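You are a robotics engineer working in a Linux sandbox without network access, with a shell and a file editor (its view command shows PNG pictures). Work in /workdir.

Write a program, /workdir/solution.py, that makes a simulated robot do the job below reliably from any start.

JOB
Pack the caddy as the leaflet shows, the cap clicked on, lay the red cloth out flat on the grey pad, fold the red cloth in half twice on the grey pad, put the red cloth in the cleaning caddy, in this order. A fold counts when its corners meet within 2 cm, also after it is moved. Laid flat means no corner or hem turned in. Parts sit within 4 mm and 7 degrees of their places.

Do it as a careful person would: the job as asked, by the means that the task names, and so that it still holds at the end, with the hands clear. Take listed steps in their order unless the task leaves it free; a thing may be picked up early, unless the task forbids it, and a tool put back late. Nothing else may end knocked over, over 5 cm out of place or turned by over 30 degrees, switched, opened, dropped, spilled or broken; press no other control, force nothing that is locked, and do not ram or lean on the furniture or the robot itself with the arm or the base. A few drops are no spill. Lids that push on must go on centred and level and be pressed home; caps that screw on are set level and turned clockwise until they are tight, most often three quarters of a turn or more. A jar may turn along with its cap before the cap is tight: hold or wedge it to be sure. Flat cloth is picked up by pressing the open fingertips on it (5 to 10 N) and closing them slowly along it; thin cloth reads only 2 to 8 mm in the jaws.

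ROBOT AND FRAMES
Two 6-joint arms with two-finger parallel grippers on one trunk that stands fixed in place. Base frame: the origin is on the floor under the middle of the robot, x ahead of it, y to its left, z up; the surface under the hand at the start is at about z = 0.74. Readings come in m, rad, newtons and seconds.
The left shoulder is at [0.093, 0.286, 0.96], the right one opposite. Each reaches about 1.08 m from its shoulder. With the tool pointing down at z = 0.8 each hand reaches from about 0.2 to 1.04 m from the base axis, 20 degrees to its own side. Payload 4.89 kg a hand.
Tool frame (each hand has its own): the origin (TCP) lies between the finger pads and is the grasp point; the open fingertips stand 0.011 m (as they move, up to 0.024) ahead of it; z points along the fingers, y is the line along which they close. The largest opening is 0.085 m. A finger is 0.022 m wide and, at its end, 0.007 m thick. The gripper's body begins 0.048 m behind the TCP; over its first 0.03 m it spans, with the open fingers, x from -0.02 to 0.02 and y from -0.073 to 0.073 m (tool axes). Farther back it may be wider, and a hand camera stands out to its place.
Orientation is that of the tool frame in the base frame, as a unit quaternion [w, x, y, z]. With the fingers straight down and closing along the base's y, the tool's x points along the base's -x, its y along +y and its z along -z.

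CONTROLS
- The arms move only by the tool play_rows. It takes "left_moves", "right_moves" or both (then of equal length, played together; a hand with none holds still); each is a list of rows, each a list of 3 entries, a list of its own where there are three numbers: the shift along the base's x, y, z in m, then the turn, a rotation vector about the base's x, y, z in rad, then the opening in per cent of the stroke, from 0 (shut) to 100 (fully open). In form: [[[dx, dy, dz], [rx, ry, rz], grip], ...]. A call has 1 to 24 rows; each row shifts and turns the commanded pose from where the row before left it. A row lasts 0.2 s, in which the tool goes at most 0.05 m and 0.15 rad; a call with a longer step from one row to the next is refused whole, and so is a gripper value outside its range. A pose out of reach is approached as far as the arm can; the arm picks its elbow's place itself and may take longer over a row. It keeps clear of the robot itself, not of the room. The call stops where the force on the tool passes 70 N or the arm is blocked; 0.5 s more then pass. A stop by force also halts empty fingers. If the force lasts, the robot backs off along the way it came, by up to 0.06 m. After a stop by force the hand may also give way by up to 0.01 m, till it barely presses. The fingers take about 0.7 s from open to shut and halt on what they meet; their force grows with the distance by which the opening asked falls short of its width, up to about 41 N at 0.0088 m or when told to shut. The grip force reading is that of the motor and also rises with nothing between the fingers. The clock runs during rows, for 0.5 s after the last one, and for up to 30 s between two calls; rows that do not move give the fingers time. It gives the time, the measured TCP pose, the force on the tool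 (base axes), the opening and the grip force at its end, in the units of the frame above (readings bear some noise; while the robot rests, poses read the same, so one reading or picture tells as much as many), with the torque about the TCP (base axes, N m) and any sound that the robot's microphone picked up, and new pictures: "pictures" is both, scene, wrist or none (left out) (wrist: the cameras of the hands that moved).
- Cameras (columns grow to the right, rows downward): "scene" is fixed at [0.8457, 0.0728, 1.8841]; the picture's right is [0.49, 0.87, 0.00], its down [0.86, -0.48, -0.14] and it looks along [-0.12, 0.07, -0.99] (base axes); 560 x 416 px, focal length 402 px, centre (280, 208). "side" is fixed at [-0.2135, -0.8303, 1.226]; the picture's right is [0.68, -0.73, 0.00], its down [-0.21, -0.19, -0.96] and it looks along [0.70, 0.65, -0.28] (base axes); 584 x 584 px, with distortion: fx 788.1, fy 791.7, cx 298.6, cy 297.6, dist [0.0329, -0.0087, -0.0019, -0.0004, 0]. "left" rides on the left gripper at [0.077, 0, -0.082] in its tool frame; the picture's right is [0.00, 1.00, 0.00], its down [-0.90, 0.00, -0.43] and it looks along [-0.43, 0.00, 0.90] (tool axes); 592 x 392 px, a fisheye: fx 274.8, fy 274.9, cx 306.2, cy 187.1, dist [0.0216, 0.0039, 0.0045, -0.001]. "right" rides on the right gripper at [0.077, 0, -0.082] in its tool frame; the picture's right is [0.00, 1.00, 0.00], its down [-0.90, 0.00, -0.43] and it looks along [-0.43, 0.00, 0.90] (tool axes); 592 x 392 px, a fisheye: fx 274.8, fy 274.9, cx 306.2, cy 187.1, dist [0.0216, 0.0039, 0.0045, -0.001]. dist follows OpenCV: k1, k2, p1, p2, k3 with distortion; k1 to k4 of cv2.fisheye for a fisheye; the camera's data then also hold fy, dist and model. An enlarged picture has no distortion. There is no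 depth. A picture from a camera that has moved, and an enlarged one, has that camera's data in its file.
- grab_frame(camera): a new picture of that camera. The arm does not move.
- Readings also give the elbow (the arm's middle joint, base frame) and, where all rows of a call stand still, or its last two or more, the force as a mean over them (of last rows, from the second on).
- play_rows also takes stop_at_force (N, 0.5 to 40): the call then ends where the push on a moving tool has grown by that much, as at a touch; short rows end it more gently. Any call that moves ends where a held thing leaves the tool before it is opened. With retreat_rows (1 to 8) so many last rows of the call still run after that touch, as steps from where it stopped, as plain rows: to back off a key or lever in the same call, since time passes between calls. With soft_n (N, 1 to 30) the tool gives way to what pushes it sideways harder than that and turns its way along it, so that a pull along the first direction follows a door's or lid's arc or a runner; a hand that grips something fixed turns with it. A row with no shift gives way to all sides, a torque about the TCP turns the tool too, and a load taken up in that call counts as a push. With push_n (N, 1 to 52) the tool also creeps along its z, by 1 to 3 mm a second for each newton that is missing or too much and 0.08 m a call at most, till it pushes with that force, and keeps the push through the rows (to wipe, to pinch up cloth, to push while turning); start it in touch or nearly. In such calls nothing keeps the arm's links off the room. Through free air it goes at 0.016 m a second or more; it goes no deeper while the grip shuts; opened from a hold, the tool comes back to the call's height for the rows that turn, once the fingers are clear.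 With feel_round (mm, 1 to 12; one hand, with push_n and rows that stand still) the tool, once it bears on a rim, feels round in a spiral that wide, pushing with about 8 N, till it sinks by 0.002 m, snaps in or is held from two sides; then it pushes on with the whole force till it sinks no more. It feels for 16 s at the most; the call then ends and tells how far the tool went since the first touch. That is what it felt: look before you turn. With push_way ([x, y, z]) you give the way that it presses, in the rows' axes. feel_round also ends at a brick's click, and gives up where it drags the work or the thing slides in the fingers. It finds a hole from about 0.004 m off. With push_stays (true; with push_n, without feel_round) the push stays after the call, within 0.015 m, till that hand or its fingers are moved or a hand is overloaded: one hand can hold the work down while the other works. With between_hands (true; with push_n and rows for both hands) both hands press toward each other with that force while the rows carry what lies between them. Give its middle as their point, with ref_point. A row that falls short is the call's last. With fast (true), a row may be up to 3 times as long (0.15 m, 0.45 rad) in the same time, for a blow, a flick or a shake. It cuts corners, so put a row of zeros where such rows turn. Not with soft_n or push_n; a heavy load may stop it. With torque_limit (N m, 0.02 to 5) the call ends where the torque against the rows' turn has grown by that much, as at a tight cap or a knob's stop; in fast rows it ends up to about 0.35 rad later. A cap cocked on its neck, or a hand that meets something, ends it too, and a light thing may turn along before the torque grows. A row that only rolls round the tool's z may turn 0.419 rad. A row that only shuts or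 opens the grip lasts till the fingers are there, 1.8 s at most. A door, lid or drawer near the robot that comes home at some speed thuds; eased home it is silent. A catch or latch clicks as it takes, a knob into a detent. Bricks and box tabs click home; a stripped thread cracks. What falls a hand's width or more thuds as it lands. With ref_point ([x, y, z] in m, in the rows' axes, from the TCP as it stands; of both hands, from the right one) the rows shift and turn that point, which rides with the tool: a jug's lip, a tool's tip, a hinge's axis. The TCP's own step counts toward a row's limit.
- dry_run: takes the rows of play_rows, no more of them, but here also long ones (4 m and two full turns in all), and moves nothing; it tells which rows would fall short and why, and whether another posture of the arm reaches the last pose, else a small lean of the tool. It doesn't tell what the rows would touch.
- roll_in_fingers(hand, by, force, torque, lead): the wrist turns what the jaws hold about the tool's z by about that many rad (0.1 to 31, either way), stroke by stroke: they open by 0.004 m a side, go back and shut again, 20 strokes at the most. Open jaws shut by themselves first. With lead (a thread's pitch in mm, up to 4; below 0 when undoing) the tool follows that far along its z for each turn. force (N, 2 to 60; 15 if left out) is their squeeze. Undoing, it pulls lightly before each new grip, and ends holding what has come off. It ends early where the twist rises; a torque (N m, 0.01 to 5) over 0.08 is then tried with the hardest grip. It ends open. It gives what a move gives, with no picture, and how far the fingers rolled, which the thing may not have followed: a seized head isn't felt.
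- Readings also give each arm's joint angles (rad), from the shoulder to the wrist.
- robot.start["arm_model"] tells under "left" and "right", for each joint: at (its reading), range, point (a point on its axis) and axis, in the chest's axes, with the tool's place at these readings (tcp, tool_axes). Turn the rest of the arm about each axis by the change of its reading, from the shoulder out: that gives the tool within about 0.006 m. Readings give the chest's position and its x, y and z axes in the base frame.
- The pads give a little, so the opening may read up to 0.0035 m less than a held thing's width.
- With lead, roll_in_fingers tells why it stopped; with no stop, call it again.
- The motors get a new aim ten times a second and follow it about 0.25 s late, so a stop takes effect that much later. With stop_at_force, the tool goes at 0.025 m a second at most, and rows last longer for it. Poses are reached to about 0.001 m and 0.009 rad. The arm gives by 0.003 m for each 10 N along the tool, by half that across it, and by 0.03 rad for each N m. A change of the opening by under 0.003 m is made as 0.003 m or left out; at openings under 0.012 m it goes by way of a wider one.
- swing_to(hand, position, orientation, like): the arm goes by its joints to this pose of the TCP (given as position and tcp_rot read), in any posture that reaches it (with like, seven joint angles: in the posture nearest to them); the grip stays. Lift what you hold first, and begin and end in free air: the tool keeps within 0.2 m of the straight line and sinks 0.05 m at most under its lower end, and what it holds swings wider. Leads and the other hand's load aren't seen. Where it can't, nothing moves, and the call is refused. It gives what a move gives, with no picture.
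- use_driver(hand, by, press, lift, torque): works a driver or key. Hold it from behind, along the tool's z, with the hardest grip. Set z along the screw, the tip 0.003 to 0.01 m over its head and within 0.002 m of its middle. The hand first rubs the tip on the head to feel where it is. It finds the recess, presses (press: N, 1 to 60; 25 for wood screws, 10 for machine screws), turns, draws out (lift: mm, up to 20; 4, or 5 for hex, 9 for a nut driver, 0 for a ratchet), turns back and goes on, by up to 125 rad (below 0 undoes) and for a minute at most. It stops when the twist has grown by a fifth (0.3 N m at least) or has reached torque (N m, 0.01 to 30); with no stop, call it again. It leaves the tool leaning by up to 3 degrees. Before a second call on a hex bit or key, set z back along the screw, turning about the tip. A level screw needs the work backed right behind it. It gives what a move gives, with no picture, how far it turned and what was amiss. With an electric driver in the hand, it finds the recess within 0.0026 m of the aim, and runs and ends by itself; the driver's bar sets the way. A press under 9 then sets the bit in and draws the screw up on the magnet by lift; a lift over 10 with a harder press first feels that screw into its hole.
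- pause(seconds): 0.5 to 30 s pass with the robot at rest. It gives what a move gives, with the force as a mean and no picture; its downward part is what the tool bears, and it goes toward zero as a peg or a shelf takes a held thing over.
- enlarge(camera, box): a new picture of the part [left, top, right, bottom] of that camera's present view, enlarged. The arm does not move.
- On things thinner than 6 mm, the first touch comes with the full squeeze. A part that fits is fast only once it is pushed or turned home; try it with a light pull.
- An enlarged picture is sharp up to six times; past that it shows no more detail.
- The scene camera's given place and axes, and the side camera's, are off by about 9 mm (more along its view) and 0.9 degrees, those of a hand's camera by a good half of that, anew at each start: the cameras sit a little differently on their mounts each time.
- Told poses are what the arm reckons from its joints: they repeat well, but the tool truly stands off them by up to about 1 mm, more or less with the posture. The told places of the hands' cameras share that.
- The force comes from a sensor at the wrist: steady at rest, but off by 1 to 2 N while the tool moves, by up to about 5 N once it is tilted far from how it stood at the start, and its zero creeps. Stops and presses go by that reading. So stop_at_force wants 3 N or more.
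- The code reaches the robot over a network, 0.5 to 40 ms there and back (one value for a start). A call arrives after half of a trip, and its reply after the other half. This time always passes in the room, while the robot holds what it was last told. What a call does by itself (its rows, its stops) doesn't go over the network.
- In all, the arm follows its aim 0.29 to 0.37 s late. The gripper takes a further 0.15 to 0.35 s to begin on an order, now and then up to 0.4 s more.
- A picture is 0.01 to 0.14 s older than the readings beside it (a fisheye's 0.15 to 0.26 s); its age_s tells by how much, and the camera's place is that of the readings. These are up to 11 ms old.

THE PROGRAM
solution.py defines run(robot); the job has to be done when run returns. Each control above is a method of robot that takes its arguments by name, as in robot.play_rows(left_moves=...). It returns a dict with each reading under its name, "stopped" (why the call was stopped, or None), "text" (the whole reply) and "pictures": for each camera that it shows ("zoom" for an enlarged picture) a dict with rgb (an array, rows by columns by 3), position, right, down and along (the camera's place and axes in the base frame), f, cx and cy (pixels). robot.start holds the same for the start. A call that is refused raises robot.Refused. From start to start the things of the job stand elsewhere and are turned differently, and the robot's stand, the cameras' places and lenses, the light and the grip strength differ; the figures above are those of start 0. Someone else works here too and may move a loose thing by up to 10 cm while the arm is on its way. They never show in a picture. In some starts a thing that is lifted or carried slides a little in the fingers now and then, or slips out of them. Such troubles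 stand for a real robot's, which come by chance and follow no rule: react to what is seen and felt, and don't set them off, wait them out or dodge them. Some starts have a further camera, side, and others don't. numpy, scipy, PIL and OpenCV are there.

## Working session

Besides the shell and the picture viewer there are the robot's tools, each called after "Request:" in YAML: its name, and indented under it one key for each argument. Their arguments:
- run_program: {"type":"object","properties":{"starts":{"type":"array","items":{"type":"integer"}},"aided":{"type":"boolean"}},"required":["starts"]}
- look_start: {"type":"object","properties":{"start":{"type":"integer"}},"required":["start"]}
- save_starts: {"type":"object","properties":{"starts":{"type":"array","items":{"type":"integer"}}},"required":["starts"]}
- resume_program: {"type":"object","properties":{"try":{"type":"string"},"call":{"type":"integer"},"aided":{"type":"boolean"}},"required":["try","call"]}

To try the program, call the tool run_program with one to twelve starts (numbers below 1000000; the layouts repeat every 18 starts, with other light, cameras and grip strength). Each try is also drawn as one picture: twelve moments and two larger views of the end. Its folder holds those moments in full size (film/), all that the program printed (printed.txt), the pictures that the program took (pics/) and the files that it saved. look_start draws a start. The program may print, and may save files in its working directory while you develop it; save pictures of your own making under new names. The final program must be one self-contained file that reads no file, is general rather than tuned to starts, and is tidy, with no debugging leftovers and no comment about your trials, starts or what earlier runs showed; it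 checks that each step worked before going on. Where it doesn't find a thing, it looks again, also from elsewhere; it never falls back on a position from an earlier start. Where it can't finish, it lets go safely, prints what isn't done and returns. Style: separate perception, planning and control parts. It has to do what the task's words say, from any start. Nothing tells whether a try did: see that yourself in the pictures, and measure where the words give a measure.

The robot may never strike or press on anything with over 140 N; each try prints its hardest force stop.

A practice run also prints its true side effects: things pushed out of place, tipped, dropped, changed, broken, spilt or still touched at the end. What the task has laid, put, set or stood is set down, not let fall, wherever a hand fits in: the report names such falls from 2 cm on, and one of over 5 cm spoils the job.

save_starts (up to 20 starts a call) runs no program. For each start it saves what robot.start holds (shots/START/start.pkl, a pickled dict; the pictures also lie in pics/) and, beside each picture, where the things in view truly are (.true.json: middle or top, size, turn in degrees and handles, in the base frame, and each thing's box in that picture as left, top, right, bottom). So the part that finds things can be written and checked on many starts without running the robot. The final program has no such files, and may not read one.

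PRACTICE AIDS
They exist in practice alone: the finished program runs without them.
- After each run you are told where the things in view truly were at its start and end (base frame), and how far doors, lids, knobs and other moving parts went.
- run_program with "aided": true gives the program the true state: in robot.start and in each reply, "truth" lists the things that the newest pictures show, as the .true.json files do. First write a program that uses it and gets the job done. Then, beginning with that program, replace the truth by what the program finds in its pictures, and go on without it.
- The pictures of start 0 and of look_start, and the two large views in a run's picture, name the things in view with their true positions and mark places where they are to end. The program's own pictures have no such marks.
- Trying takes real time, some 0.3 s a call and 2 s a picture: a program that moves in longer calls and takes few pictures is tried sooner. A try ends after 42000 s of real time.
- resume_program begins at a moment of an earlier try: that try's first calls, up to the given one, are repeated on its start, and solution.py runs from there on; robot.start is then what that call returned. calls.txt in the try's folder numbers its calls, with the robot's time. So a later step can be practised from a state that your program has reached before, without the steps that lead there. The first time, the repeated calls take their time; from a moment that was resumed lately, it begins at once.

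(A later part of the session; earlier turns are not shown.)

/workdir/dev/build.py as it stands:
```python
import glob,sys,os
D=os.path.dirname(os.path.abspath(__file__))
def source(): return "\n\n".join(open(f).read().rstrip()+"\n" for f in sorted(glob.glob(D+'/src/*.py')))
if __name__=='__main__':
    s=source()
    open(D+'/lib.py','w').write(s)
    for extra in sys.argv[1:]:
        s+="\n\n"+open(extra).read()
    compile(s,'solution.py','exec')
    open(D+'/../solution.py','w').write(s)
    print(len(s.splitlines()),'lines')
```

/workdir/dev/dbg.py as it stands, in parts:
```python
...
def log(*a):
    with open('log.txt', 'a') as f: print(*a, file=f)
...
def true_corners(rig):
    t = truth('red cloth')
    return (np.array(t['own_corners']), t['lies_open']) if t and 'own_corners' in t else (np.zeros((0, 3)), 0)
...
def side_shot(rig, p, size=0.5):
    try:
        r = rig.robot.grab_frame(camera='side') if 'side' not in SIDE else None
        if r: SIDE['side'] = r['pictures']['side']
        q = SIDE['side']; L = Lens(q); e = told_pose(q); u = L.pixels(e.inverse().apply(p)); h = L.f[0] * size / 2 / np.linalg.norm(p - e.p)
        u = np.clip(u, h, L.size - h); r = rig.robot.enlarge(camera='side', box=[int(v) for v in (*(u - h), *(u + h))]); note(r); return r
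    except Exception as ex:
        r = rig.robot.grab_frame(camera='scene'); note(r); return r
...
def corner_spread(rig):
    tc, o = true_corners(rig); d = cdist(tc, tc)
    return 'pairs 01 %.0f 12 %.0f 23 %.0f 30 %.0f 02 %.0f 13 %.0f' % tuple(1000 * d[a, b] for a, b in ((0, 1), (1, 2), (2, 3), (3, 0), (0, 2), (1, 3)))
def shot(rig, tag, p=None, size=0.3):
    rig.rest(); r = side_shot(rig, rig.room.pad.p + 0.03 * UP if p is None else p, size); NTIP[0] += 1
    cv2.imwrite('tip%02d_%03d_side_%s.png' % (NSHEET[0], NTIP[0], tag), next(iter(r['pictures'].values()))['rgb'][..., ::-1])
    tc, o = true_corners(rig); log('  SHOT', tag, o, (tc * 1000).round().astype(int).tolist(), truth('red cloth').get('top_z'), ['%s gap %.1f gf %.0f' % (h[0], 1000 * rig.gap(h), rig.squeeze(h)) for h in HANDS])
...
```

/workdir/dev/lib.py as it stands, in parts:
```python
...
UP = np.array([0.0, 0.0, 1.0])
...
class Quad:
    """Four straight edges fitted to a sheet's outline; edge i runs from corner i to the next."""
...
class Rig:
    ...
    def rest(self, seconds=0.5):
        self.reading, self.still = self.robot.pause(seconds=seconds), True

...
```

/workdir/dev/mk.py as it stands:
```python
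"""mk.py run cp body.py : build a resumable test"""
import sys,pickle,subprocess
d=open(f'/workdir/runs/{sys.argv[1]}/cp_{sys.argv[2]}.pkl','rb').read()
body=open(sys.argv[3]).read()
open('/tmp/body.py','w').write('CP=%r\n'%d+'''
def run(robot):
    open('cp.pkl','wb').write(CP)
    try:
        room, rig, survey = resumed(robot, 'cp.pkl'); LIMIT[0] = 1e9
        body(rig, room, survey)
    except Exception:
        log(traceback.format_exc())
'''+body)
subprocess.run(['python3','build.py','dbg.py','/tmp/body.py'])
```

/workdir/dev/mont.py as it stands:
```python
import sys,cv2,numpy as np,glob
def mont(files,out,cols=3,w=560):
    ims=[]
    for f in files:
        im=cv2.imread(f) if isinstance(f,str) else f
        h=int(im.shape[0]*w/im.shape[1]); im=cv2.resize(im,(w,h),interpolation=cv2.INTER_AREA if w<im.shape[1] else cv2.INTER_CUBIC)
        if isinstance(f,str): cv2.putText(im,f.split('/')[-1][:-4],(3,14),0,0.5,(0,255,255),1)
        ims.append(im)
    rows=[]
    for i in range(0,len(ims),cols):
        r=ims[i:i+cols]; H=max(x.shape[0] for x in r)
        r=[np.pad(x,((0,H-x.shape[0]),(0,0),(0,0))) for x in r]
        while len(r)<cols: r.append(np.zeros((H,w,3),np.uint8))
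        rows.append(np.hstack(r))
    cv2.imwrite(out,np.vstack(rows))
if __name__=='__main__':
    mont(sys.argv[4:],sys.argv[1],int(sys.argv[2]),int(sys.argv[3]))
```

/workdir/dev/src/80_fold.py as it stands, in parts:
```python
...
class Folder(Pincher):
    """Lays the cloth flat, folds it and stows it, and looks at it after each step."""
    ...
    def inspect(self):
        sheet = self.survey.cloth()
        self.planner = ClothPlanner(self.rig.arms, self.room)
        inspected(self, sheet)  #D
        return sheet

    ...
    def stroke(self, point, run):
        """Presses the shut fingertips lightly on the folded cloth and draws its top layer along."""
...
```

View /workdir/v/a.png

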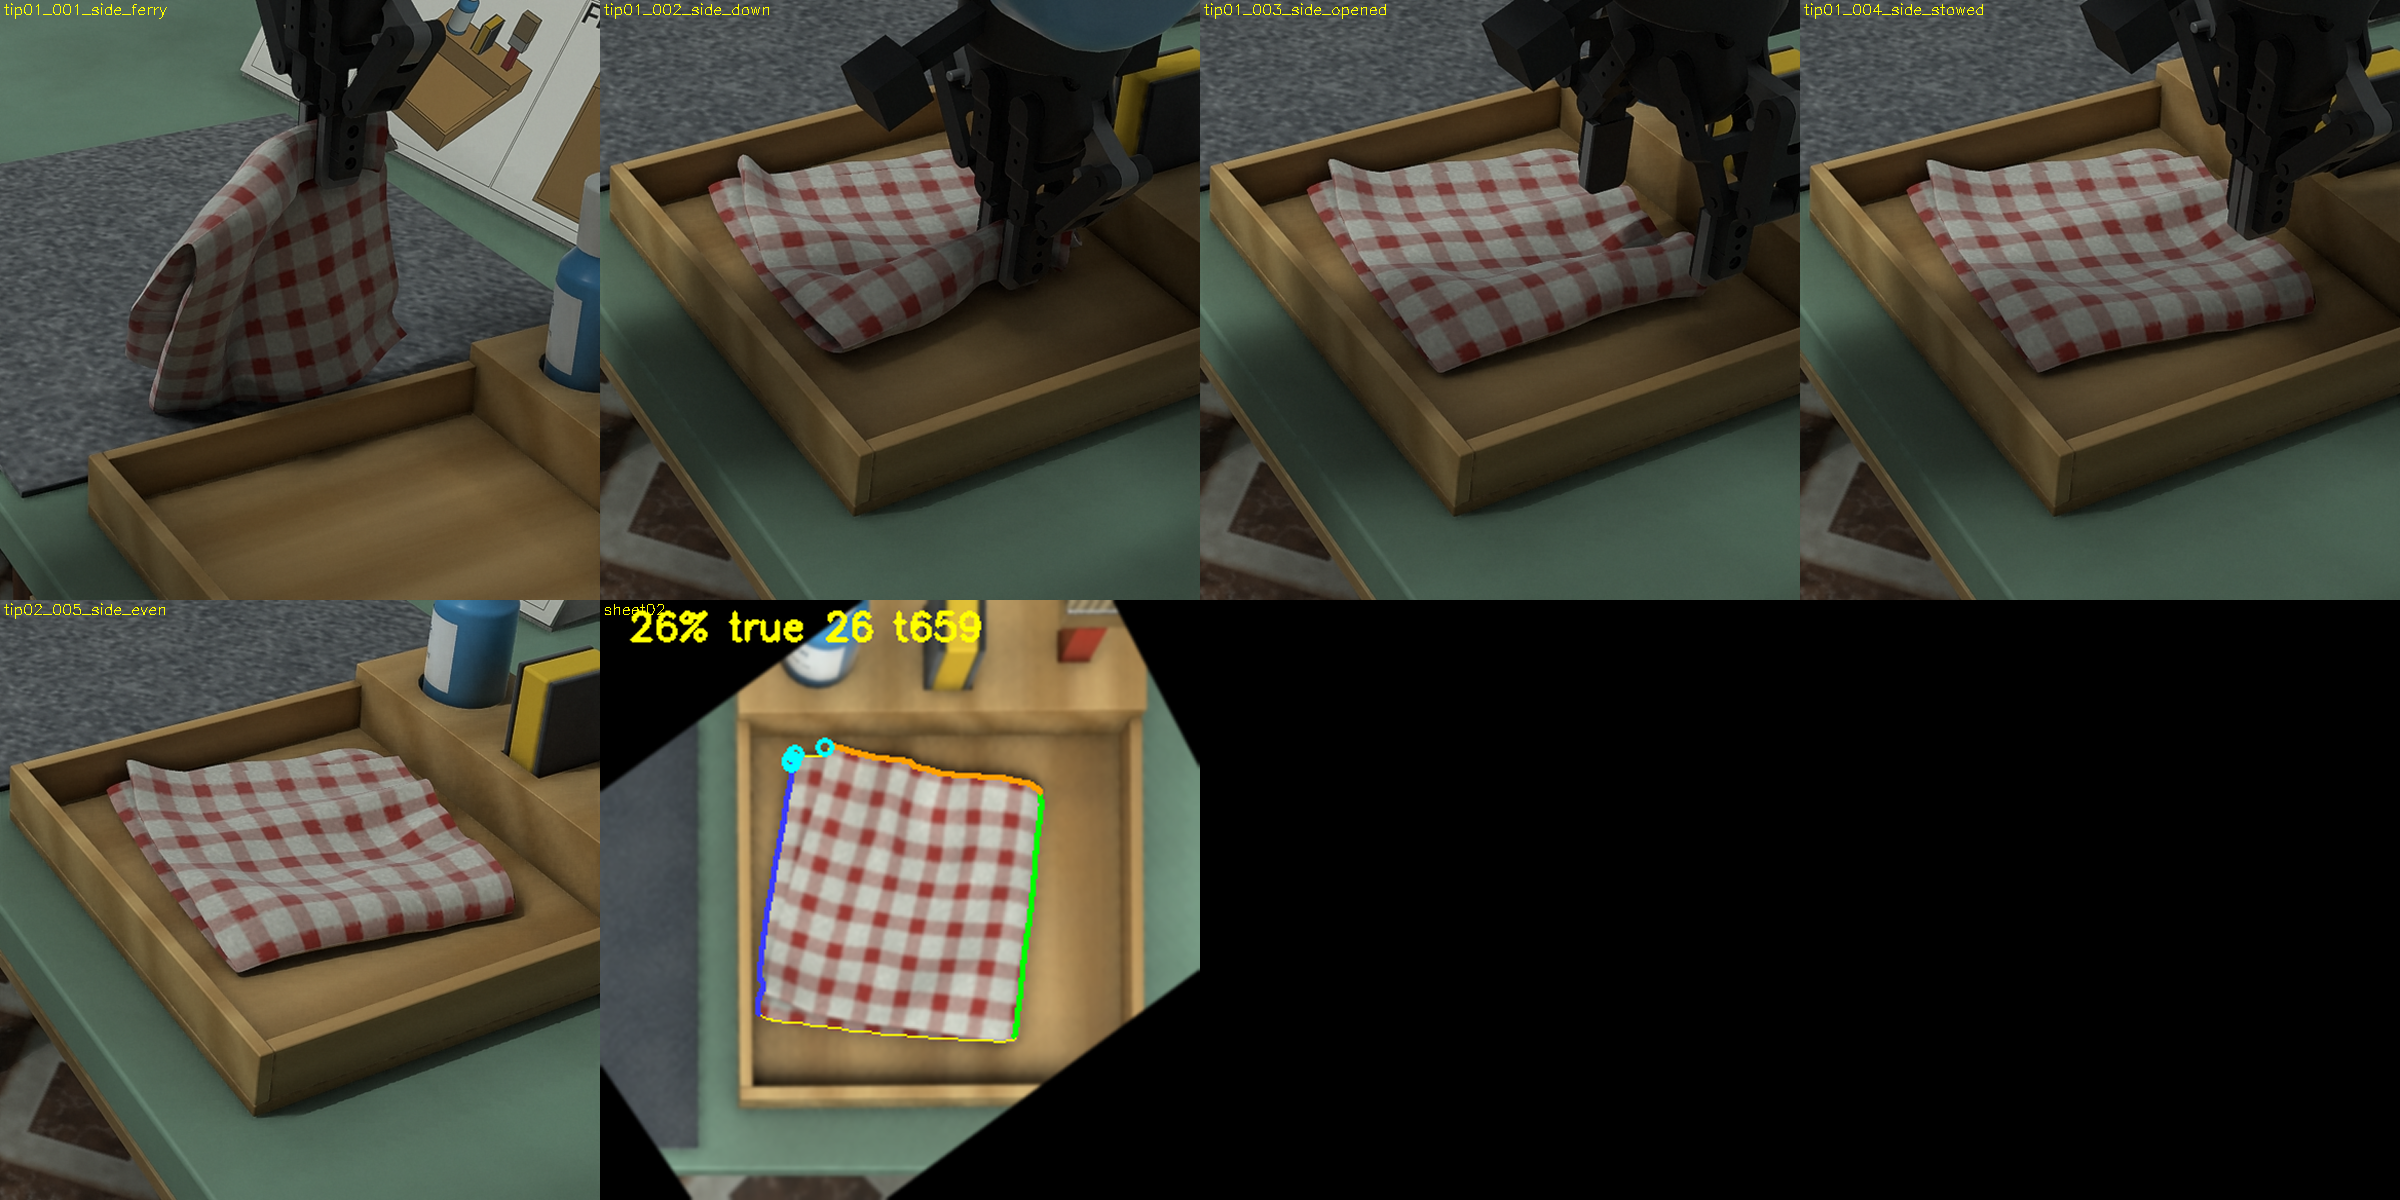

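```bash
cd /workdir/dev; tail -4 ../runs/041_start9/calls.txt; cat > b_q.py <<'EOF'
def body(rig, room, survey):
    f = Folder(rig, room, survey)
    quad = Quad(f.inspect()); way = quad.outs[3]; side = np.cross(UP, way)
    corner = max(quad.corners, key=lambda point: point @ (side - way))
    def state(tag):
        rig.rest(); side_shot(rig, corner); tc, o = true_corners(rig)
        log(tag, (1000 * (tc - corner) @ np.array([way, side, UP]).T).round().astype(int).tolist() if len(tc) else '', corner_spread(rig))
    state('start')
    for a, b, run in ((0.05, 0.035, -0.01), (0.05, 0.035, -0.01), (0.04, 0.035, 0.015), (0.045, 0.02, -0.015), (0.03, 0.02, 0.015), (0.06, 0.045, -0.015), (0.045, 0.025, -0.015)):
        f.stroke(corner + a * way - b * side, run * way); state('stroke %s' % ((a, b, run),))
    shot(rig, 'end', corner); f.inspect()
EOF
python3 mk.py 041_start9 stowed b_q.py
```

```text
354 659.7 s enlarge
355 659.8 s enlarge
356 661.0 s pause
357 661.0 s enlarge
3114 lines
```

Request:
resume_program:
  try: "041_start9"
  call: 357
  aided: true

```text
start 9: the program ran to its end; ended at 707 s after 37 calls; force stops 1, the hardest at 98 N; side effects: none; picture: runs/042_start9/film.png
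truly, at the start (base frame, m): mister bottle middle [0.864, 0.343, 0.803], turned -60.0 degrees; felt eraser middle [0.842, 0.197, 0.782], turned 113.0 degrees; dusting brush middle [0.662, 0.276, 0.748], turned -7.0 degrees; mister cap middle [1.002, 0.327, 0.756], turned -127.0 degrees; red cloth middle [0.768, 0.305, 0.764], its own corners [[0.742, 0.409, 0.749], [0.796, 0.337, 0.746], [0.712, 0.2, 0.741], [0.725, 0.36, 0.756]], 24% lying open; grey pad top [0.78, -0.035, 0.744], turned -90.0 degrees; cleaning caddy top [0.739, -0.345, 0.746], turned -90.0 degrees; cleaning caddy middle [0.77, -0.345, 0.761], turned -90.0 degrees
truly, at the end (base frame, m): mister bottle middle [0.872, -0.279, 0.811], turned 175.0 degrees; felt eraser middle [0.87, -0.349, 0.79], turned 90.0 degrees; dusting brush middle [0.872, -0.418, 0.816], turned 90.0 degrees; mister cap middle [0.872, -0.279, 0.864], turned -122.0 degrees; red cloth middle [0.743, -0.326, 0.751], its own corners [[0.82, -0.267, 0.747], [0.818, -0.265, 0.748], [0.822, -0.264, 0.749], [0.825, -0.278, 0.754]], 26% lying open; grey pad top [0.78, -0.035, 0.744], turned -90.0 degrees; cleaning caddy top [0.734, -0.347, 0.746], turned -90.0 degrees; cleaning caddy middle [0.766, -0.346, 0.761], turned -90.0 degrees; caddy leaflet middle [1.087, 0.028, 0.873], turned -84.0 degrees
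```

```bash
cd /workdir/runs/042_start9; cut -c1-210 log.txt | tail -62
```

```text
overview caddy  heap (array([ 0.741 , -0.3279,  0.7697]), array([0.0727, 0.0768, 0.03  ]))
SHEET 1  area 0.255 true 0.26 [[820, -267, 747], [818, -267, 749], [823, -269, 748], [827, -286, 755]] hems ['143/121', '123/101', '105/66', '150/65'] t661 real 308
  QUAD [[804, -410], [830, -269], [673, -244], [659, -393]] len [143. 159. 150. 147.] blunt [3. 8. 6. 3.] dents [6. 6. 3. 2.] bulge 2
start [[-1, -10, -1], [-1, -12, 1], [0, -7, 0], [17, -1, 7]] pairs 01 3 12 5 23 19 30 22 02 4 13 22
    t666.2 12  r [ 0.7889 -0.3154  0.8097] gap 0.0 gf 17 F [-0.5 -0.2  0.5]  
    t667.8 4  r [ 0.7897 -0.315   0.7791] gap 0.0 gf 17 F [0.2 0.1 0.9]  
    t669.7 6 {'push_n': 3.0} r [ 0.7897 -0.3152  0.7761] gap 0.0 gf 17 F [-0.3 -0.4  1. ]  
    t671.6 6 {'push_n': 3.0} r [ 0.7896 -0.3151  0.7747] gap 0.0 gf 16 F [-0.2  0.1  2.3]  
    t673.5 6 {'push_n': 3.0} r [ 0.7896 -0.3151  0.7744] gap 0.0 gf 16 F [-0.3  0.2  3. ]  
  press right F 3.0 off 3 z 0.7504
    t675.6 7  r [ 0.7908 -0.305   0.7744] gap 0.0 gf 17 F [-0.4 -1.8  3.5]  
    t676.5 1  r [ 0.7899 -0.3047  0.8134] gap 0.0 gf 17 F [-0.1  0.5  0. ]  
stroke (0.05, 0.035, -0.01) [[-1, -10, -1], [-2, -12, 0], [-7, -10, 0], [5, -4, 8]] pairs 01 2 12 6 23 16 30 12 02 6 13 13
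    t678.5 1  r [ 0.7893 -0.3156  0.8098] gap 0.0 gf 17 F [ 0.3 -0.1  0.5]  
    t680.1 4  r [ 0.789  -0.3143  0.7788] gap 0.0 gf 17 F [-0.4 -0.3  0.8]  
    t682.0 6 {'push_n': 3.0} r [ 0.7891 -0.3143  0.776 ] gap 0.0 gf 17 F [-0.4  0.   1.2]  
    t683.9 6 {'push_n': 3.0} r [ 0.789  -0.3143  0.7745] gap 0.0 gf 17 F [-0.6 -0.2  2.7]  
    t685.8 6 {'push_n': 3.0} r [ 0.789  -0.3143  0.7745] gap 0.0 gf 17 F [-0.3 -0.3  3. ]  
  press right F 3.0 off 20 z 0.7505
    t687.9 7  r [ 0.7902 -0.3045  0.7743] gap 0.0 gf 16 F [-0.3 -1.8  2.6]  
    t688.9 1  r [ 0.7898 -0.3041  0.8132] gap 0.0 gf 17 F [-0.1  0.2  0.2]  
stroke (0.05, 0.035, -0.01) [[-1, -10, -1], [-3, -11, 0], [-8, -10, 0], [-4, -8, 9]] pairs 01 2 12 5 23 10 30 11 02 7 13 10
    t690.9 1  r [ 0.7907 -0.3048  0.8099] gap 0.0 gf 17 F [-0.3  0.4  0.3]  
    t692.4 4  r [ 0.7909 -0.3051  0.7789] gap 0.0 gf 17 F [0.1 0.2 0.8]  
    t694.3 6 {'push_n': 3.0} r [ 0.7909 -0.305   0.7754] gap 0.0 gf 17 F [ 0.  -0.2  1.7]  
    t696.2 6 {'push_n': 3.0} r [ 0.7911 -0.3048  0.7747] gap 0.0 gf 17 F [ 0.  -0.2  3.1]  
  press right F 3.1 off 6 z 0.7507
    t698.4 7  r [ 0.7888 -0.3204  0.7742] gap 0.0 gf 17 F [0.2 2.  3.2]  
    t699.3 1  r [ 0.7893 -0.3202  0.8139] gap 0.0 gf 17 F [-0.3  0.2  0.4]  
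stroke (0.04, 0.035, 0.015) [[-1, -10, -1], [-3, -12, 0], [-4, -8, 1], [9, -4, 6]] pairs 01 3 12 4 23 15 30 14 02 4 13 16
    t706.1 24  l [ 0.7875 -0.3016  0.8132] gap 0.0 gf 17 F [-39.3  35.7   7.4]  
    t707.1 4  l [ 0.7983 -0.312   0.8055] gap 2.9 gf 2 F [-15.5   6.5   8.1] STOP stopped in row 3 (left hand): the force on the tool passed its limit at 98 N (the readings are from after the stop) (hand on the
Traceback (most recent call last):
  File "solution.py", line 3101, in run
    body(rig, room, survey)
    ~~~~^^^^^^^^^^^^^^^^^^^
  File "solution.py", line 3113, in body
    f.stroke(corner + a * way - b * side, run * way); state('stroke %s' % ((a, b, run),))
    ~~~~~~~~^^^^^^^^^^^^^^^^^^^^^^^^^^^^^^^^^^^^^^^^
  File "solution.py", line 2843, in stroke
    self.follow(course(shifted(holds, PINCH_HOVER * UP), shifted(holds, 0.009 * UP), 4))
    ~~~~~~~~~~~^^^^^^^^^^^^^^^^^^^^^^^^^^^^^^^^^^^^^^^^^^^^^^^^^^^^^^^^^^^^^^^^^^^^^^^^^
  File "solution.py", line 2591, in follow
    self.rig.move(path, None if gaps is None else dict.fromkeys(path, gaps), **options)
    ~~~~~~~~~~~~~^^^^^^^^^^^^^^^^^^^^^^^^^^^^^^^^^^^^^^^^^^^^^^^^^^^^^^^^^^^^^^^^^^^^^^
  File "solution.py", line 2027, in move
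    return self.play(paths, gaps, **options)
           ~~~~~~~~~^^^^^^^^^^^^^^^^^^^^^^^^
  File "solution.py", line 2011, in play
    raise Stopped(reason)
<run_path>.Stopped: stopped in row 3 (left hand): the force on the tool passed its limit at 98 N (the readings are from after the stop) (hand on the other arm); the commanded pose is now the measured one
```

```bash
cd /workdir/runs; cat > /workdir/dev/t_folds.py <<'EOF'
import sys,re,glob,numpy as np,ast
for d in sorted(sum((glob.glob('/workdir/runs/%s*_start*'%a) for a in sys.argv[1:]),[])):
    L=open(d+'/log.txt').read().split('\n'); sh=q=None; par=''
    for l in L:
        if l.startswith('START'): par=l[l.index('{'):]
        if l.startswith('SHEET'): sh=l
        if l.startswith('  QUAD'): q=l
        if l.startswith(('FOLD','STOWED','  EVEN','CHECKPOINT flat')) and sh and '[[' in sh:
            tc=np.array(ast.literal_eval(sh[sh.index('[['):sh.index(']]')+2]),float); qc=np.array(ast.literal_eval(q[q.index('[['):q.index(']]')+2]),float)
            ex=qc[1]+qc[0]-qc[2]-qc[3]; ex/=np.linalg.norm(ex); ey=np.array([-ex[1],ex[0]])
            k=np.linalg.norm(tc[:,None,:2]-qc[None],axis=2).argmin(1); r=np.c_[(tc[:,:2]-qc[k])@np.array([ex,ey]).T,tc[:,2]-745]
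            o=np.lexsort((tc[:,2],k))
            print(d[14:],l[:22].strip().split(' pairs')[0][:15],'yaw %.0f'%np.degrees(np.arctan2(ex[1],ex[0])),' '.join('c%d#%d(%d,%d,%d)'%(k[i],i,*r[i].round()) for i in o),q[q.index('len'):].replace('. ',' ').replace('.]',']'))
EOF
python3 /workdir/dev/t_folds.py 031 030 | cut -c1-220; grep -h START 031_start*/log.txt | sed 's/.*start\([0-9]*\).*comb/\1 comb/' ; sed -n 70,127p /workdir/dev/src/55_room.py
```

```text
030_start0 CHECKPOINT flat yaw 1 c0#3(-8,8,10) c1#2(-3,-3,0) c2#1(0,-3,0) c3#0(1,3,0) len [297 298 295 298] blunt [9 6 3 2] dents [6 4 2 6] bulge 2
030_start0 FOLD 1 None yaw 0 c0#2(0,6,6) c0#3(-9,9,14) c3#0(1,4,0) c3#1(16,19,2) len [148 300 149 295] blunt [5 2 2 2] dents [5 1 1 6] bulge 1
030_start0 FOLD 2 None yaw -10 c0#2(0,-1,4) c0#0(-67,6,9) c0#1(-67,57,10) c0#3(-7,5,13) len [145 149 143 141] blunt [0 4 1 2] dents [2 3 2 3] bulge 2
030_start0 STOWED yaw 0 c3#2(2,7,5) c3#0(1,58,6) c3#1(38,59,14) c3#3(11,7,15) len [148 150 139 145] blunt [6 4 5 4] dents [5 4 3 5] bulge 5
030_start1 CHECKPOINT flat yaw 0 c0#1(-1,2,0) c1#0(1,1,0) c2#3(0,-2,2) c3#2(5,2,0) len [293 295 294 298] blunt [3 1 3 5] dents [2 2 4 4] bulge 3
030_start1 FOLD 1 None yaw -0 c1#1(-7,-1,0) c1#0(1,1,1) c2#2(1,-14,3) c2#3(5,-4,4) len [147 299 148 301] blunt [2 0 8 3] dents [2 6 6 2] bulge 2
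030_start1 FOLD 2 its outl yaw -7 c1#2(-4,-13,0) c1#3(-35,-20,0) c1#1(0,-14,2) c1#0(1,0,6) len [158 143 147 156] blunt [31  0  1  1] dents [23  3  3 23] bulge 3
030_start1 STOWED yaw 2 c1#0(-14,5,2) c1#1(6,-55,2) c1#3(-54,-22,2) c1#2(-9,-23,4) len [153 127 142 149] blunt [ 7 16  1 17] dents [13 14 11 11] bulge 8
030_start11 CHECKPOINT flat yaw -2 c0#2(-1,2,0) c1#1(-1,-2,0) c2#0(2,-3,0) c3#3(1,1,0) len [294 299 296 295] blunt [4 4 3 2] dents [3 2 2 2] bulge 2
030_start11 FOLD 1 None yaw -0 c0#1(-4,4,2) c0#2(1,2,4) c3#0(2,3,0) c3#3(8,1,3) len [149 300 148 300] blunt [1 2 2 3] dents [1 1 1 2] bulge 2
030_start11 FOLD 2 None yaw -7 c0#3(-66,23,0) c0#0(-12,2,1) c0#1(3,8,3) c0#2(1,0,3) len [137 148 145 153] blunt [1 3 0 3] dents [3 2 2 4] bulge 3
030_start11 STOWED yaw 1 c3#0(1,18,2) c3#2(4,2,2) c3#3(7,50,2) c3#1(8,21,4) len [144 139 147 141] blunt [ 5  2 14  4] dents [ 3 15 10  5] bulge 10
030_start14 CHECKPOINT flat yaw -1 c0#2(-1,1,0) c1#3(-4,1,1) c2#0(2,-4,8) c3#1(0,3,0) len [294 298 298 297] blunt [1 3 6 4] dents [2 4 4 3] bulge 2
030_start14 FOLD 1 None yaw 0 c0#3(-5,5,1) c0#2(-1,3,3) c3#0(0,6,0) c3#1(5,3,1) len [151 299 148 299] blunt [2 2 2 5] dents [1 1 3 4] bulge 1
030_start14 FOLD 2 None yaw -2 c0#0(0,19,4) c0#1(-16,11,6) c0#3(3,21,6) c0#2(-6,3,7) len [160 148 144 152] blunt [ 4 14  5  2] dents [9 9 4 3] bulge 3
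030_start14 STOWED yaw 26 c3#0(13,-4,2) c3#2(1,25,2) c3#3(15,-2,5) c3#1(54,17,8) len [149 119 103 143] blunt [13  9  3 12] dents [15  9  9 10] bulge 6
030_start15 CHECKPOINT flat yaw -0 c0#0(-3,1,3) c1#3(-3,-2,2) c2#2(4,-2,8) c3#1(3,3,0) len [291 296 297 296] blunt [1 4 5 5] dents [3 3 4 5] bulge 3
030_start15 FOLD 1 None yaw -0 c1#0(-2,-7,0) c1#3(-9,-4,2) c2#1(10,-13,9) c2#2(2,-2,13) len [147 295 148 301] blunt [8 7 4 2] dents [6 5 3 6] bulge 2
030_start15 FOLD 2 its side yaw 7 c1#0(-2,-3,0) c1#1(5,-39,0) c1#2(-1,-38,0) c1#3(-17,0,3) len [164 145 140 152] blunt [26  4  4  1] dents [18  5  3 18] bulge 2
030_start15 STOWED yaw -1 c2#2(13,-30,2) c2#1(15,-21,3) c2#0(3,-2,4) c2#3(-2,1,13) len [145 147 140 148] blunt [ 1 11  2  7] dents [9 8 6 5] bulge 3
030_start16 CHECKPOINT flat yaw -2 c0#2(-3,-1,0) c1#1(0,-2,0) c2#0(3,-2,0) c3#3(0,1,0) len [294 298 295 297] blunt [3 2 3 2] dents [2 2 3 2] bulge 2
030_start16 FOLD 1 None yaw -0 c1#2(-1,-4,0) c1#1(-5,-1,1) c2#3(6,-4,0) c2#0(1,-1,4) len [149 301 149 299] blunt [1 4 1 2] dents [3 3 2 1] bulge 2
030_start16 FOLD 2 None yaw 4 c1#2(3,-3,0) c1#3(0,-11,0) c1#0(-48,-4,2) c1#1(-2,-8,4) len [138 144 148 151] blunt [6 3 6 2] dents [4 4 4 5] bulge 2
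030_start16 STOWED yaw 10 c1#0(-23,-2,2) c1#3(-5,-17,3) c1#2(-5,-6,7) c1#1(-24,1,13) len [109 149 127 141] blunt [12  9  8  0] dents [10  6 10 14] bulge 3
030_start2 CHECKPOINT flat yaw -1 c0#2(1,2,2) c1#1(-8,-9,9) c2#0(5,-2,0) c3#3(2,3,10) len [292 299 297 295] blunt [2 9 4 4] dents [6 6 3 2] bulge 2
030_start2 FOLD 1 None yaw 0 c1#2(1,-6,2) c1#1(-13,-9,12) c2#0(4,-2,0) c2#3(7,-3,0) len [145 299 150 298] blunt [1 6 3 2] dents [6 6 2 2] bulge 2
030_start2 FOLD 2 None yaw 6 c1#2(0,-3,0) c1#0(-12,-34,2) c1#3(0,-16,4) c1#1(-23,-1,14) len [143 151 141 142] blunt [10  4  3  3] dents [9 4 3 8] bulge 5
030_start4 CHECKPOINT flat yaw -0 c0#1(-1,1,1) c1#2(-6,-2,2) c2#3(4,-5,11) c3#0(3,1,0) len [298 298 296 299] blunt [1 5 8 3] dents [3 5 6 2] bulge 1
030_start4 FOLD 1 its outl yaw 1 c0#2(-6,1,4) c0#1(-2,9,6) c3#3(13,18,0) c3#0(0,3,4) len [144 297 152 298] blunt [5 3 3 2] dents [4 9 2 3] bulge 1
031_start1 CHECKPOINT flat yaw 1 c0#3(-5,1,0) c1#0(-2,-1,7) c2#1(1,-2,7) c3#2(3,1,0) len [295 298 297 298] blunt [6 0 2 3] dents [4 1 4 3] bulge 2
031_start1 FOLD 1 None yaw 0 c2#0(4,0,0) c2#1(4,-4,11) c3#3(6,5,7) c3#2(5,0,9) len [294 150 300 149] blunt [1 1 4 6] dents [3 3 6 5] bulge 4
031_start1 FOLD 2 None yaw -11 c2#1(13,3,1) c2#0(-1,-2,9) c2#3(-2,-9,10) c2#2(-1,-3,11) len [145 148 152 150] blunt [1 1 2 5] dents [2 2 3 3] bulge 3
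031_start1 STOWED yaw 2 c1#1(-12,1,7) c1#2(-2,-16,7) c1#0(-15,-1,19) c1#3(-25,0,24) len [150 161 149 145] blunt [ 3 12  4  3] dents [10  9  2  4] bulge 3
031_start10 CHECKPOINT flat yaw 0 c0#1(-4,-1,0) c1#0(-1,-1,1) c2#3(2,-2,0) c3#2(1,3,8) len [295 298 298 298] blunt [3 0 3 5] dents [3 2 3 3] bulge 2
031_start10 FOLD 1 None yaw 1 c2#0(3,1,0) c2#3(4,0,2) c3#1(3,1,2) c3#2(4,1,9) len [298 148 297 149] blunt [2 0 1 5] dents [1 1 4 4] bulge 2
031_start12 CHECKPOINT flat yaw 1 c0#1(-2,-2,7) c1#2(-6,3,0) c2#3(-1,-3,0) c3#0(0,0,0) len [293 297 295 296] blunt [2 5 2 1] dents [5 4 2 2] bulge 3
031_start12 FOLD 1 None yaw 0 c2#2(5,1,6) c2#3(4,-2,7) c3#1(3,2,0) c3#0(4,0,1) len [296 148 298 147] blunt [2 1 5 4] dents [2 4 5 2] bulge 3
031_start12 FOLD 2 None yaw -11 c3#0(1,1,1) c3#1(0,4,4) c3#3(8,0,11) c3#2(0,1,12) len [139 147 154 149] blunt [2 8 3 2] dents [6 6 2 2] bulge 2
031_start3 CHECKPOINT flat yaw 1 c0#1(-5,0,0) c1#0(-3,1,0) c2#3(-2,-2,4) c3#2(0,3,0) len [295 297 294 297] blunt [3 1 2 5] dents [2 2 3 4] bulge 2
031_start3 FOLD 1 None yaw 0 c1#1(-9,-3,0) c1#0(-1,-2,1) c2#2(-1,-5,3) c2#3(5,-4,8) len [146 300 149 299] blunt [1 1 6 3] dents [1 4 4 2] bulge 3
031_start3 FOLD 2 its side yaw -13 c2#0(6,-19,0) c2#1(2,-26,2) c2#3(28,-5,7) c2#2(0,-26,8) len [150 158 169 149] blunt [ 2  1 22  4] dents [ 2 19 19  2] bulge 3
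031_start8 CHECKPOINT flat yaw -1 c0#2(-8,4,11) c1#1(-2,-3,0) c2#0(3,-5,6) c3#3(-1,1,0) len [295 297 293 297] blunt [7 3 4 3] dents [5 2 4 5] bulge 2
031_start8 FOLD 1 None yaw 0 c2#1(2,-7,0) c2#0(6,-6,8) c3#2(4,1,0) c3#3(0,5,3) len [298 148 300 147] blunt [1 2 7 5] dents [2 4 5 4] bulge 4
031_start8 FOLD 2 its side yaw -13 c2#0(10,-19,1) c2#1(1,-25,1) c2#2(3,-23,2) c2#3(25,-3,8) len [149 155 167 147] blunt [ 3  1 21  2] dents [ 2 17 17  2] bulge 2
031_start9 CHECKPOINT flat yaw 1 c0#1(-1,-1,0) c1#0(-3,-1,8) c2#3(0,0,4) c3#2(3,4,5) len [292 298 298 298] blunt [2 1 0 6] dents [1 1 4 4] bulge 2
031_start9 FOLD 1 None yaw 0 c1#1(-4,-3,0) c1#0(-1,-2,3) c2#2(0,-4,0) c2#3(1,-2,5) len [147 298 149 300] blunt [1 1 3 1] dents [2 2 2 1] bulge 2
031_start9 FOLD 2 None yaw -8 c2#0(6,1,0) c2#1(1,-3,0) c2#2(0,-4,1) c2#3(6,0,9) len [147 153 150 150] blunt [3 1 4 3] dents [2 2 3 2] bulge 2
031_start9 STOWED yaw 15 c2#1(-3,-22,-62) c2#0(28,-9,41) c2#3(32,-31,45) c3#2(-24,59,-35) len [ 90 158 160 179] blunt [ 5  4  0 14] dents [ 4 24  9 15] bulge 6
0 comb': 1, 'rel1': (0.045, -0.003), 'rel2': (0.045, -0.003), 'stow': 'x', 'ends': 0}
1 comb': 1, 'rel1': (0.045, -0.003), 'rel2': (0.04, 0.012), 'stow': 'y', 'ends': 1}
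10 comb': 1, 'rel1': (0.02, 0.035), 'rel2': (0.02, 0.035), 'stow': 'x', 'ends': 0}
12 comb': 1, 'rel1': (0.045, -0.003), 'rel2': (0.045, -0.003), 'stow': 'y', 'ends': 1}
13 comb': 1, 'rel1': (0.045, -0.003), 'rel2': (0.04, 0.012), 'stow': 'x', 'ends': 0}
17 comb': 1, 'rel1': (0.02, 0.035), 'rel2': (0.04, 0.012), 'stow': 'y', 'ends': 1}
2 comb': 1, 'rel1': (0.045, -0.003), 'rel2': (0.02, 0.035), 'stow': 'x', 'ends': 1}
3 comb': 0, 'rel1': (0.045, -0.003), 'rel2': (0.045, -0.003), 'stow': 'y', 'ends': 0}
5 comb': 1, 'rel1': (0.04, 0.012), 'rel2': (0.04, 0.012), 'stow': 'x', 'ends': 1}
6 comb': 1, 'rel1': (0.04, 0.012), 'rel2': (0.02, 0.035), 'stow': 'y', 'ends': 0}
8 comb': 1, 'rel1': (0.045, -0.003), 'rel2': (0.045, -0.003), 'stow': 'x', 'ends': 1}
9 comb': 0, 'rel1': (0.045, -0.003), 'rel2': (0.04, 0.012), 'stow': 'x', 'ends': 0}

    def clearance(pose):
        balls = arm.balls(pose, gap)
        if load:
            balls = np.vstack([balls, load[0].balls_at((pose @ load[1]).raised(-SLIDE / 2))])
        return min(boxes.gap(balls), (balls[:, 2] - balls[:, 3]).min() - room.pad.p[2],
                   ball_gap(balls, other_arm) - 0.01)

    def lifted(pose, height):
        return arm.drawn_in(Pose(at_height(pose.p, height), pose.R))

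    def least_height(pose, margin):
        return next((z for z in np.arange(pose.p[2], 1.3, 0.015)
                     if clearance(lifted(pose, z)) > margin), np.inf)

    def route(track, margin):
        """The track, raised over what is in its way."""
        needs = [min(margin, at_start + 0.25 * np.linalg.norm(q.p - start.p),
                     at_goal + 0.25 * np.linalg.norm(q.p - goal.p)) for q in track]
        heights = np.array([least_height(q, need) for q, need in zip(track, needs)])
        if not np.isfinite(heights).all():
            return None
        bumps = np.where(heights > [q.p[2] for q in track], heights, 0.0)
        apart = np.abs(np.subtract.outer(*[np.arange(len(track))] * 2))
        heights = np.maximum(heights, (bumps - 0.025 * np.maximum(apart - 1, 0)).max(1))
        path = [start] + [lifted(q, z) for q, z in zip(track, heights)] + [goal]
        needs = [at_start] + needs + [at_goal]
        for a, b, need in zip(path, path[1:], np.minimum(needs[:-1], needs[1:])):
            if not arm.reaches(b, 0.003) or clearance(a.toward(b, 0.5)) < min(need, 0.012) - 0.002:
                return None
        return [b for a, b in zip(path, path[1:])
                if np.linalg.norm(b.p - a.p) + np.abs(b.R - a.R).max() > 1e-4] or [goal]

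    at_start, at_goal = clearance(start) - 0.002, clearance(goal) - 0.002
    direct = [start] + glide(arm, start, goal)
    hubs = [arm.drawn_in(direct[len(direct) // 2], inward) for inward in (0.12, 0.25)]
    tracks = [direct] + [[start] + glide(arm, start, hub) + glide(arm, hub, goal) for hub in hubs]
    for margin in (0.028, 0.012):
        routes = []
        for track in tracks:
            routes += filter(None, [route(track, margin)])
            if routes and not load:
                break
        if routes:
            return min(routes, key=lambda r: sum(q.p[2] - room.table for q in r))
    raise Trouble("no free way for the hand")


def plan_look(arm, mount, target, distance, room, yaws=(0.0, 0.6, -0.6, 1.2, -1.2), leans=None):
    """A pose from which the hand's camera looks at the target from this far; None if there is none."""
    boxes = Boxes(room.boxes())
    for lean in np.arange(-0.2, 0.9, 0.1) if leans is None else leans:
        for yaw in yaws:
            R = tool_axes(arm.outward(target) + yaw, lean)
            pose = Pose(target - R @ (distance * mount.R[:, 2] + mount.p), R)
            if arm.reaches(pose, 0.02) and boxes.gap(arm.balls(pose, STROKE)) > 0.035:
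                return pose
    return None
```

```bash
cd /workdir/runs/031_start5; tail -42 log.txt | cut -c1-230; ls film pics | tail -30; grep -h "CHECKPOINT\|^SHEET 1 " ../031_start{9,3,12}/log.txt | sed 's/\[\[.*\]\] hems//' | cut -c1-120
```

```text
SHEET 10  area 0.326 true 0.34 [[773, 57, 752], [673, -110, 745], [790, -92, 769], [865, 8, 745]] hems ['68/55', '140/45'] t635 real 3599
  QUAD [[717, -144], [874, 3], [705, 117], [611, -61]] len [214. 203. 201. 134.] blunt [49. 10. 23. 30.] dents [38. 18. 27. 38.] bulge 16
  PLAN cost 2.4 way [-1.  0. -0.] FLIP l [ 0.815 -0.004  0.746] yaw -1.33 lean 0.00 draw -21 -> [ 0.696 -0.007  0.746] swing 1.13 lean 0.00 r [ 0.668 -0.068  0.746] yaw -0.16 lean 0.00 draw 12 -> [ 0.69  -0.167  0.746] swing 1.13 
    t640.4 18  l [0.8337 0.0008 0.8073] gap 42.5 gf 0 F [-0.4 -0.2 -0.3]  
    t643.9 14  r [ 0.6651 -0.0798  0.8073] gap 42.5 gf 0 F [ 0.2 -1.  -0.4]  
    t645.9 4 {'stop_at_force': 5.0} l [0.8357 0.0001 0.7738] gap 42.9 gf 0 F [ 0.  -0.5  0.5]  
    t647.7 6 {'push_n': 7.0} l [0.8357 0.0002 0.7683] gap 42.9 gf 1 F [-0.8 -0.3  6.8]  
  press left F 6.8 off -24 z 0.7468
    t649.6 4 {'stop_at_force': 5.0} r [ 0.6659 -0.08    0.7737] gap 42.5 gf 0 F [ 0.2 -0.9  0.5]  
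    t651.5 6 {'push_n': 7.0} r [ 0.6662 -0.0798  0.769 ] gap 42.5 gf 1 F [-1.  -0.9  7.4]  
  press right F 7.4 off 47 z 0.7475
    t654.7 13  l [ 0.8163 -0.0056  0.7704] gap 2.4 gf 41 F [ 1.4 -0.7  5.1] r [ 0.6688 -0.0685  0.7715] gap 6.4 gf 30 F [ 0.9 -2.4  6.5]  
    t656.2 4  l [ 0.8152 -0.0048  0.785 ] gap 2.4 gf 40 F [ 0.6 -0.9 -0.2] r [ 0.668  -0.0682  0.7865] gap 3.3 gf 16 F [ 0.3 -0.6 -1. ]  
  PINCHED ['l gap 2.4 gf 40', 'r gap 3.3 gf 16']
    t661.5 21  l [ 0.9909 -0.0032  1.1048] gap 2.4 gf 40 F [ 0.  -1.   0.3] r [ 0.9886 -0.1691  1.1057] gap 2.9 gf 16 F [ 0.4 -0.3 -0.8]  
    t668.4 53 {'stop_at_force': 3.0} l [0.9936 0.054  1.1057] gap 2.4 gf 40 F [ 0.3 -2.   0.5] r [ 0.9881 -0.2254  1.1068] gap 3.3 gf 16 F [-0.1  0.8 -0.8]  
    t670.8 53 {'stop_at_force': 3.0} l [0.9947 0.0714 1.1059] gap 2.4 gf 41 F [ 0.4 -2.9 -0.1] r [ 0.9878 -0.2428  1.1072] gap 2.9 gf 15 F [ 0.4  2.2 -0.2] STOP stopped in row 10 (left hand): the force on the tool changed by as mu
  HUNG span 0.306 l gap 2.4 gf 41 corner3 in tool [ 5.  6. 10.] r gap 2.9 gf 15 corner1 in tool [ -4. -12.  18.] [array([ 0.4, -2.9, -0.1]), array([ 0.4,  2.2, -0.2])]
    t676.4 24  l [0.6984 0.0679 0.7809] gap 2.4 gf 40 F [-0.1 -2.8  0.2] r [ 0.6873 -0.2384  0.7806] gap 2.9 gf 16 F [0.5 1.8 0. ]  
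  extent False
    t677.4 2  l [0.699  0.0693 0.7703] gap 2.4 gf 41 F [-0.3 -2.7  1. ] r [ 0.6882 -0.2365  0.7712] gap 2.9 gf 15 F [0.2 1.4 1.9]  
    t679.6 8  l [0.7024 0.0895 0.7677] gap 42.0 gf 0 F [-0.4 -1.9  1.3] r [ 0.6976 -0.2435  0.7683] gap 42.5 gf 2 F [-0.6  0.9  5.2]  
    t680.4 1  l [0.7026 0.0898 0.8064] gap 41.6 gf 0 F [ 0.2 -0.4 -0.9] r [ 0.6977 -0.2441  0.8054] gap 42.0 gf 0 F [ 0.8 -0.5 -0.5]  
    t683.5 12  r [ 0.4495 -0.4998  1.05  ] gap 42.0 gf 0 F [ 0.5 -0.3 -0.1]  
    t687.3 15  l [0.4494 0.5003 1.05  ] gap 41.6 gf 0 F [-0.3 -0.9  0. ]  
overview caddy err [-0.7 -1.3 -0.3] yaw -0.1/-90.0 heap None
overview caddy err [-0.8 -1.3 -0.2] yaw -0.1/-90.0 heap None
overview caddy err [-0.8 -1.3 -0.2] yaw -0.1/-90.0 heap None
TROUBLE afresh the cloth is not to be seen
overview caddy err [-0.8 -1.2 -0.3] yaw -0.1/-90.0 heap None
overview caddy err [-0.8 -1.2 -0.2] yaw -0.1/-90.0 heap None
overview caddy err [-0.7 -1.3 -0.2] yaw -0.1/-90.0 heap None
TROUBLE afresh the cloth is not to be seen
overview caddy err [-0.8 -1.2 -0.2] yaw -0.1/-90.0 heap None
overview caddy err [-0.8 -1.2 -0.2] yaw -0.1/-90.0 heap None
overview caddy err [-0.7 -1.3 -0.4] yaw -0.1/-90.0 heap None
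TROUBLE afresh the cloth is not to be seen
overview caddy err [-0.7 -1.2 -0.4] yaw -0.1/-90.0 heap None
overview caddy err [-0.8 -1.2 -0.3] yaw -0.1/-90.0 heap None
overview caddy err [-0.8 -1.3 -0.1] yaw -0.1/-90.0 heap None
TROUBLE afresh the cloth is not to be seen
GIVING UP the cloth does not come out right
413_zoom.json
413_zoom.png
414_scene.json
414_scene.png
415_zoom.json
415_zoom.png
416_scene.json
416_scene.png
417_zoom.json
417_zoom.png
418_scene.json
418_scene.png
419_zoom.json
419_zoom.png
420_scene.json
420_scene.png
421_zoom.json
421_zoom.png
422_scene.json
422_scene.png
423_zoom.json
423_zoom.png
424_scene.json
424_scene.png
425_zoom.json
425_zoom.png
426_scene.json
426_scene.png
427_zoom.json
427_zoom.png
CHECKPOINT begin t 66.9 pics 12 real 147
CHECKPOINT bottle t 138.7 pics 24 real 323
CHECKPOINT cap t 213.7 pics 37 real 529
CHECKPOINT eraser t 275.5 pics 45 real 715
CHECKPOINT brush t 322.9 pics 55 real 853
SHEET 1  area 0.253 true 0.24  ['228/169', '60/36', '145/31'] t327 real 865
CHECKPOINT flat t 467.3 pics 68 real 1713
CHECKPOINT fold1 t 529.9 pics 71 real 2084
CHECKPOINT fold2 t 601.9 pics 75 real 2816
CHECKPOINT begin t 67.3 pics 12 real 150
CHECKPOINT bottle t 139.1 pics 23 real 329
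CHECKPOINT cap t 212.2 pics 36 real 532
CHECKPOINT eraser t 287.9 pics 47 real 736
CHECKPOINT brush t 333.3 pics 57 real 869
SHEET 1  area 0.229 true 0.23  ['215/124', '125/94'] t337 real 882
CHECKPOINT flat t 476.6 pics 70 real 1721
CHECKPOINT fold1 t 542.4 pics 73 real 2136
CHECKPOINT fold2 t 601.8 pics 77 real 2753
CHECKPOINT begin t 67.5 pics 12 real 150
CHECKPOINT bottle t 141.8 pics 26 real 349
CHECKPOINT cap t 213.2 pics 41 real 567
CHECKPOINT eraser t 304.0 pics 52 real 818
CHECKPOINT brush t 350.7 pics 62 real 943
SHEET 1  area 0.195 true 0.21  ['130/62'] t355 real 954
CHECKPOINT flat t 656.1 pics 84 real 3395
CHECKPOINT fold1 t 714.1 pics 87 real 3845
CHECKPOINT fold2 t 811.6 pics 91 real 4920
```

```bash
cd /workdir/runs/031_start5; ls film; tail -60 calls.txt | head -22; ls pics | grep png | tail -36 | head -12
```

```text
00_0s.png
01_49s.png
02_104s.png
03_166s.png
04_253s.png
05_367s.png
06_464s.png
07_574s.png
08_688s.png
09_690s.png
10_693s.png
11_695s.png
327 602.8 s play_rows
328 604.8 s play_rows
329 610.0 s play_rows
330 611.0 s pause
331 613.4 s play_rows
332 613.4 s enlarge
333 619.1 s play_rows
334 620.1 s play_rows
335 624.8 s play_rows
336 625.7 s play_rows
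337 629.6 s play_rows
338 633.6 s play_rows
339 634.7 s pause
340 634.7 s grab_frame
341 635.2 s enlarge
342 635.4 s enlarge
343 640.4 s play_rows
344 643.9 s play_rows
345 645.9 s play_rows
346 647.7 s play_rows
347 649.6 s play_rows
348 651.5 s play_rows
332_scene.png
333_zoom.png
334_zoom.png
347_zoom.png
356_scene.png
357_zoom.png
358_zoom.png
372_zoom.png
380_scene.png
381_zoom.png
382_zoom.png
396_zoom.png
```

```bash
cd /workdir; python3 dev/mont.py v/a.png 4 480 runs/031_start5/sheet10.png runs/031_start5/sheet11.png runs/031_start5/film/08_688s.png runs/031_start5/film/09_690s.png; ls runs/031_start5/pics | grep png | tail -28 | head -5
```

```text
380_scene.png
381_zoom.png
382_zoom.png
396_zoom.png
404_scene.png
```

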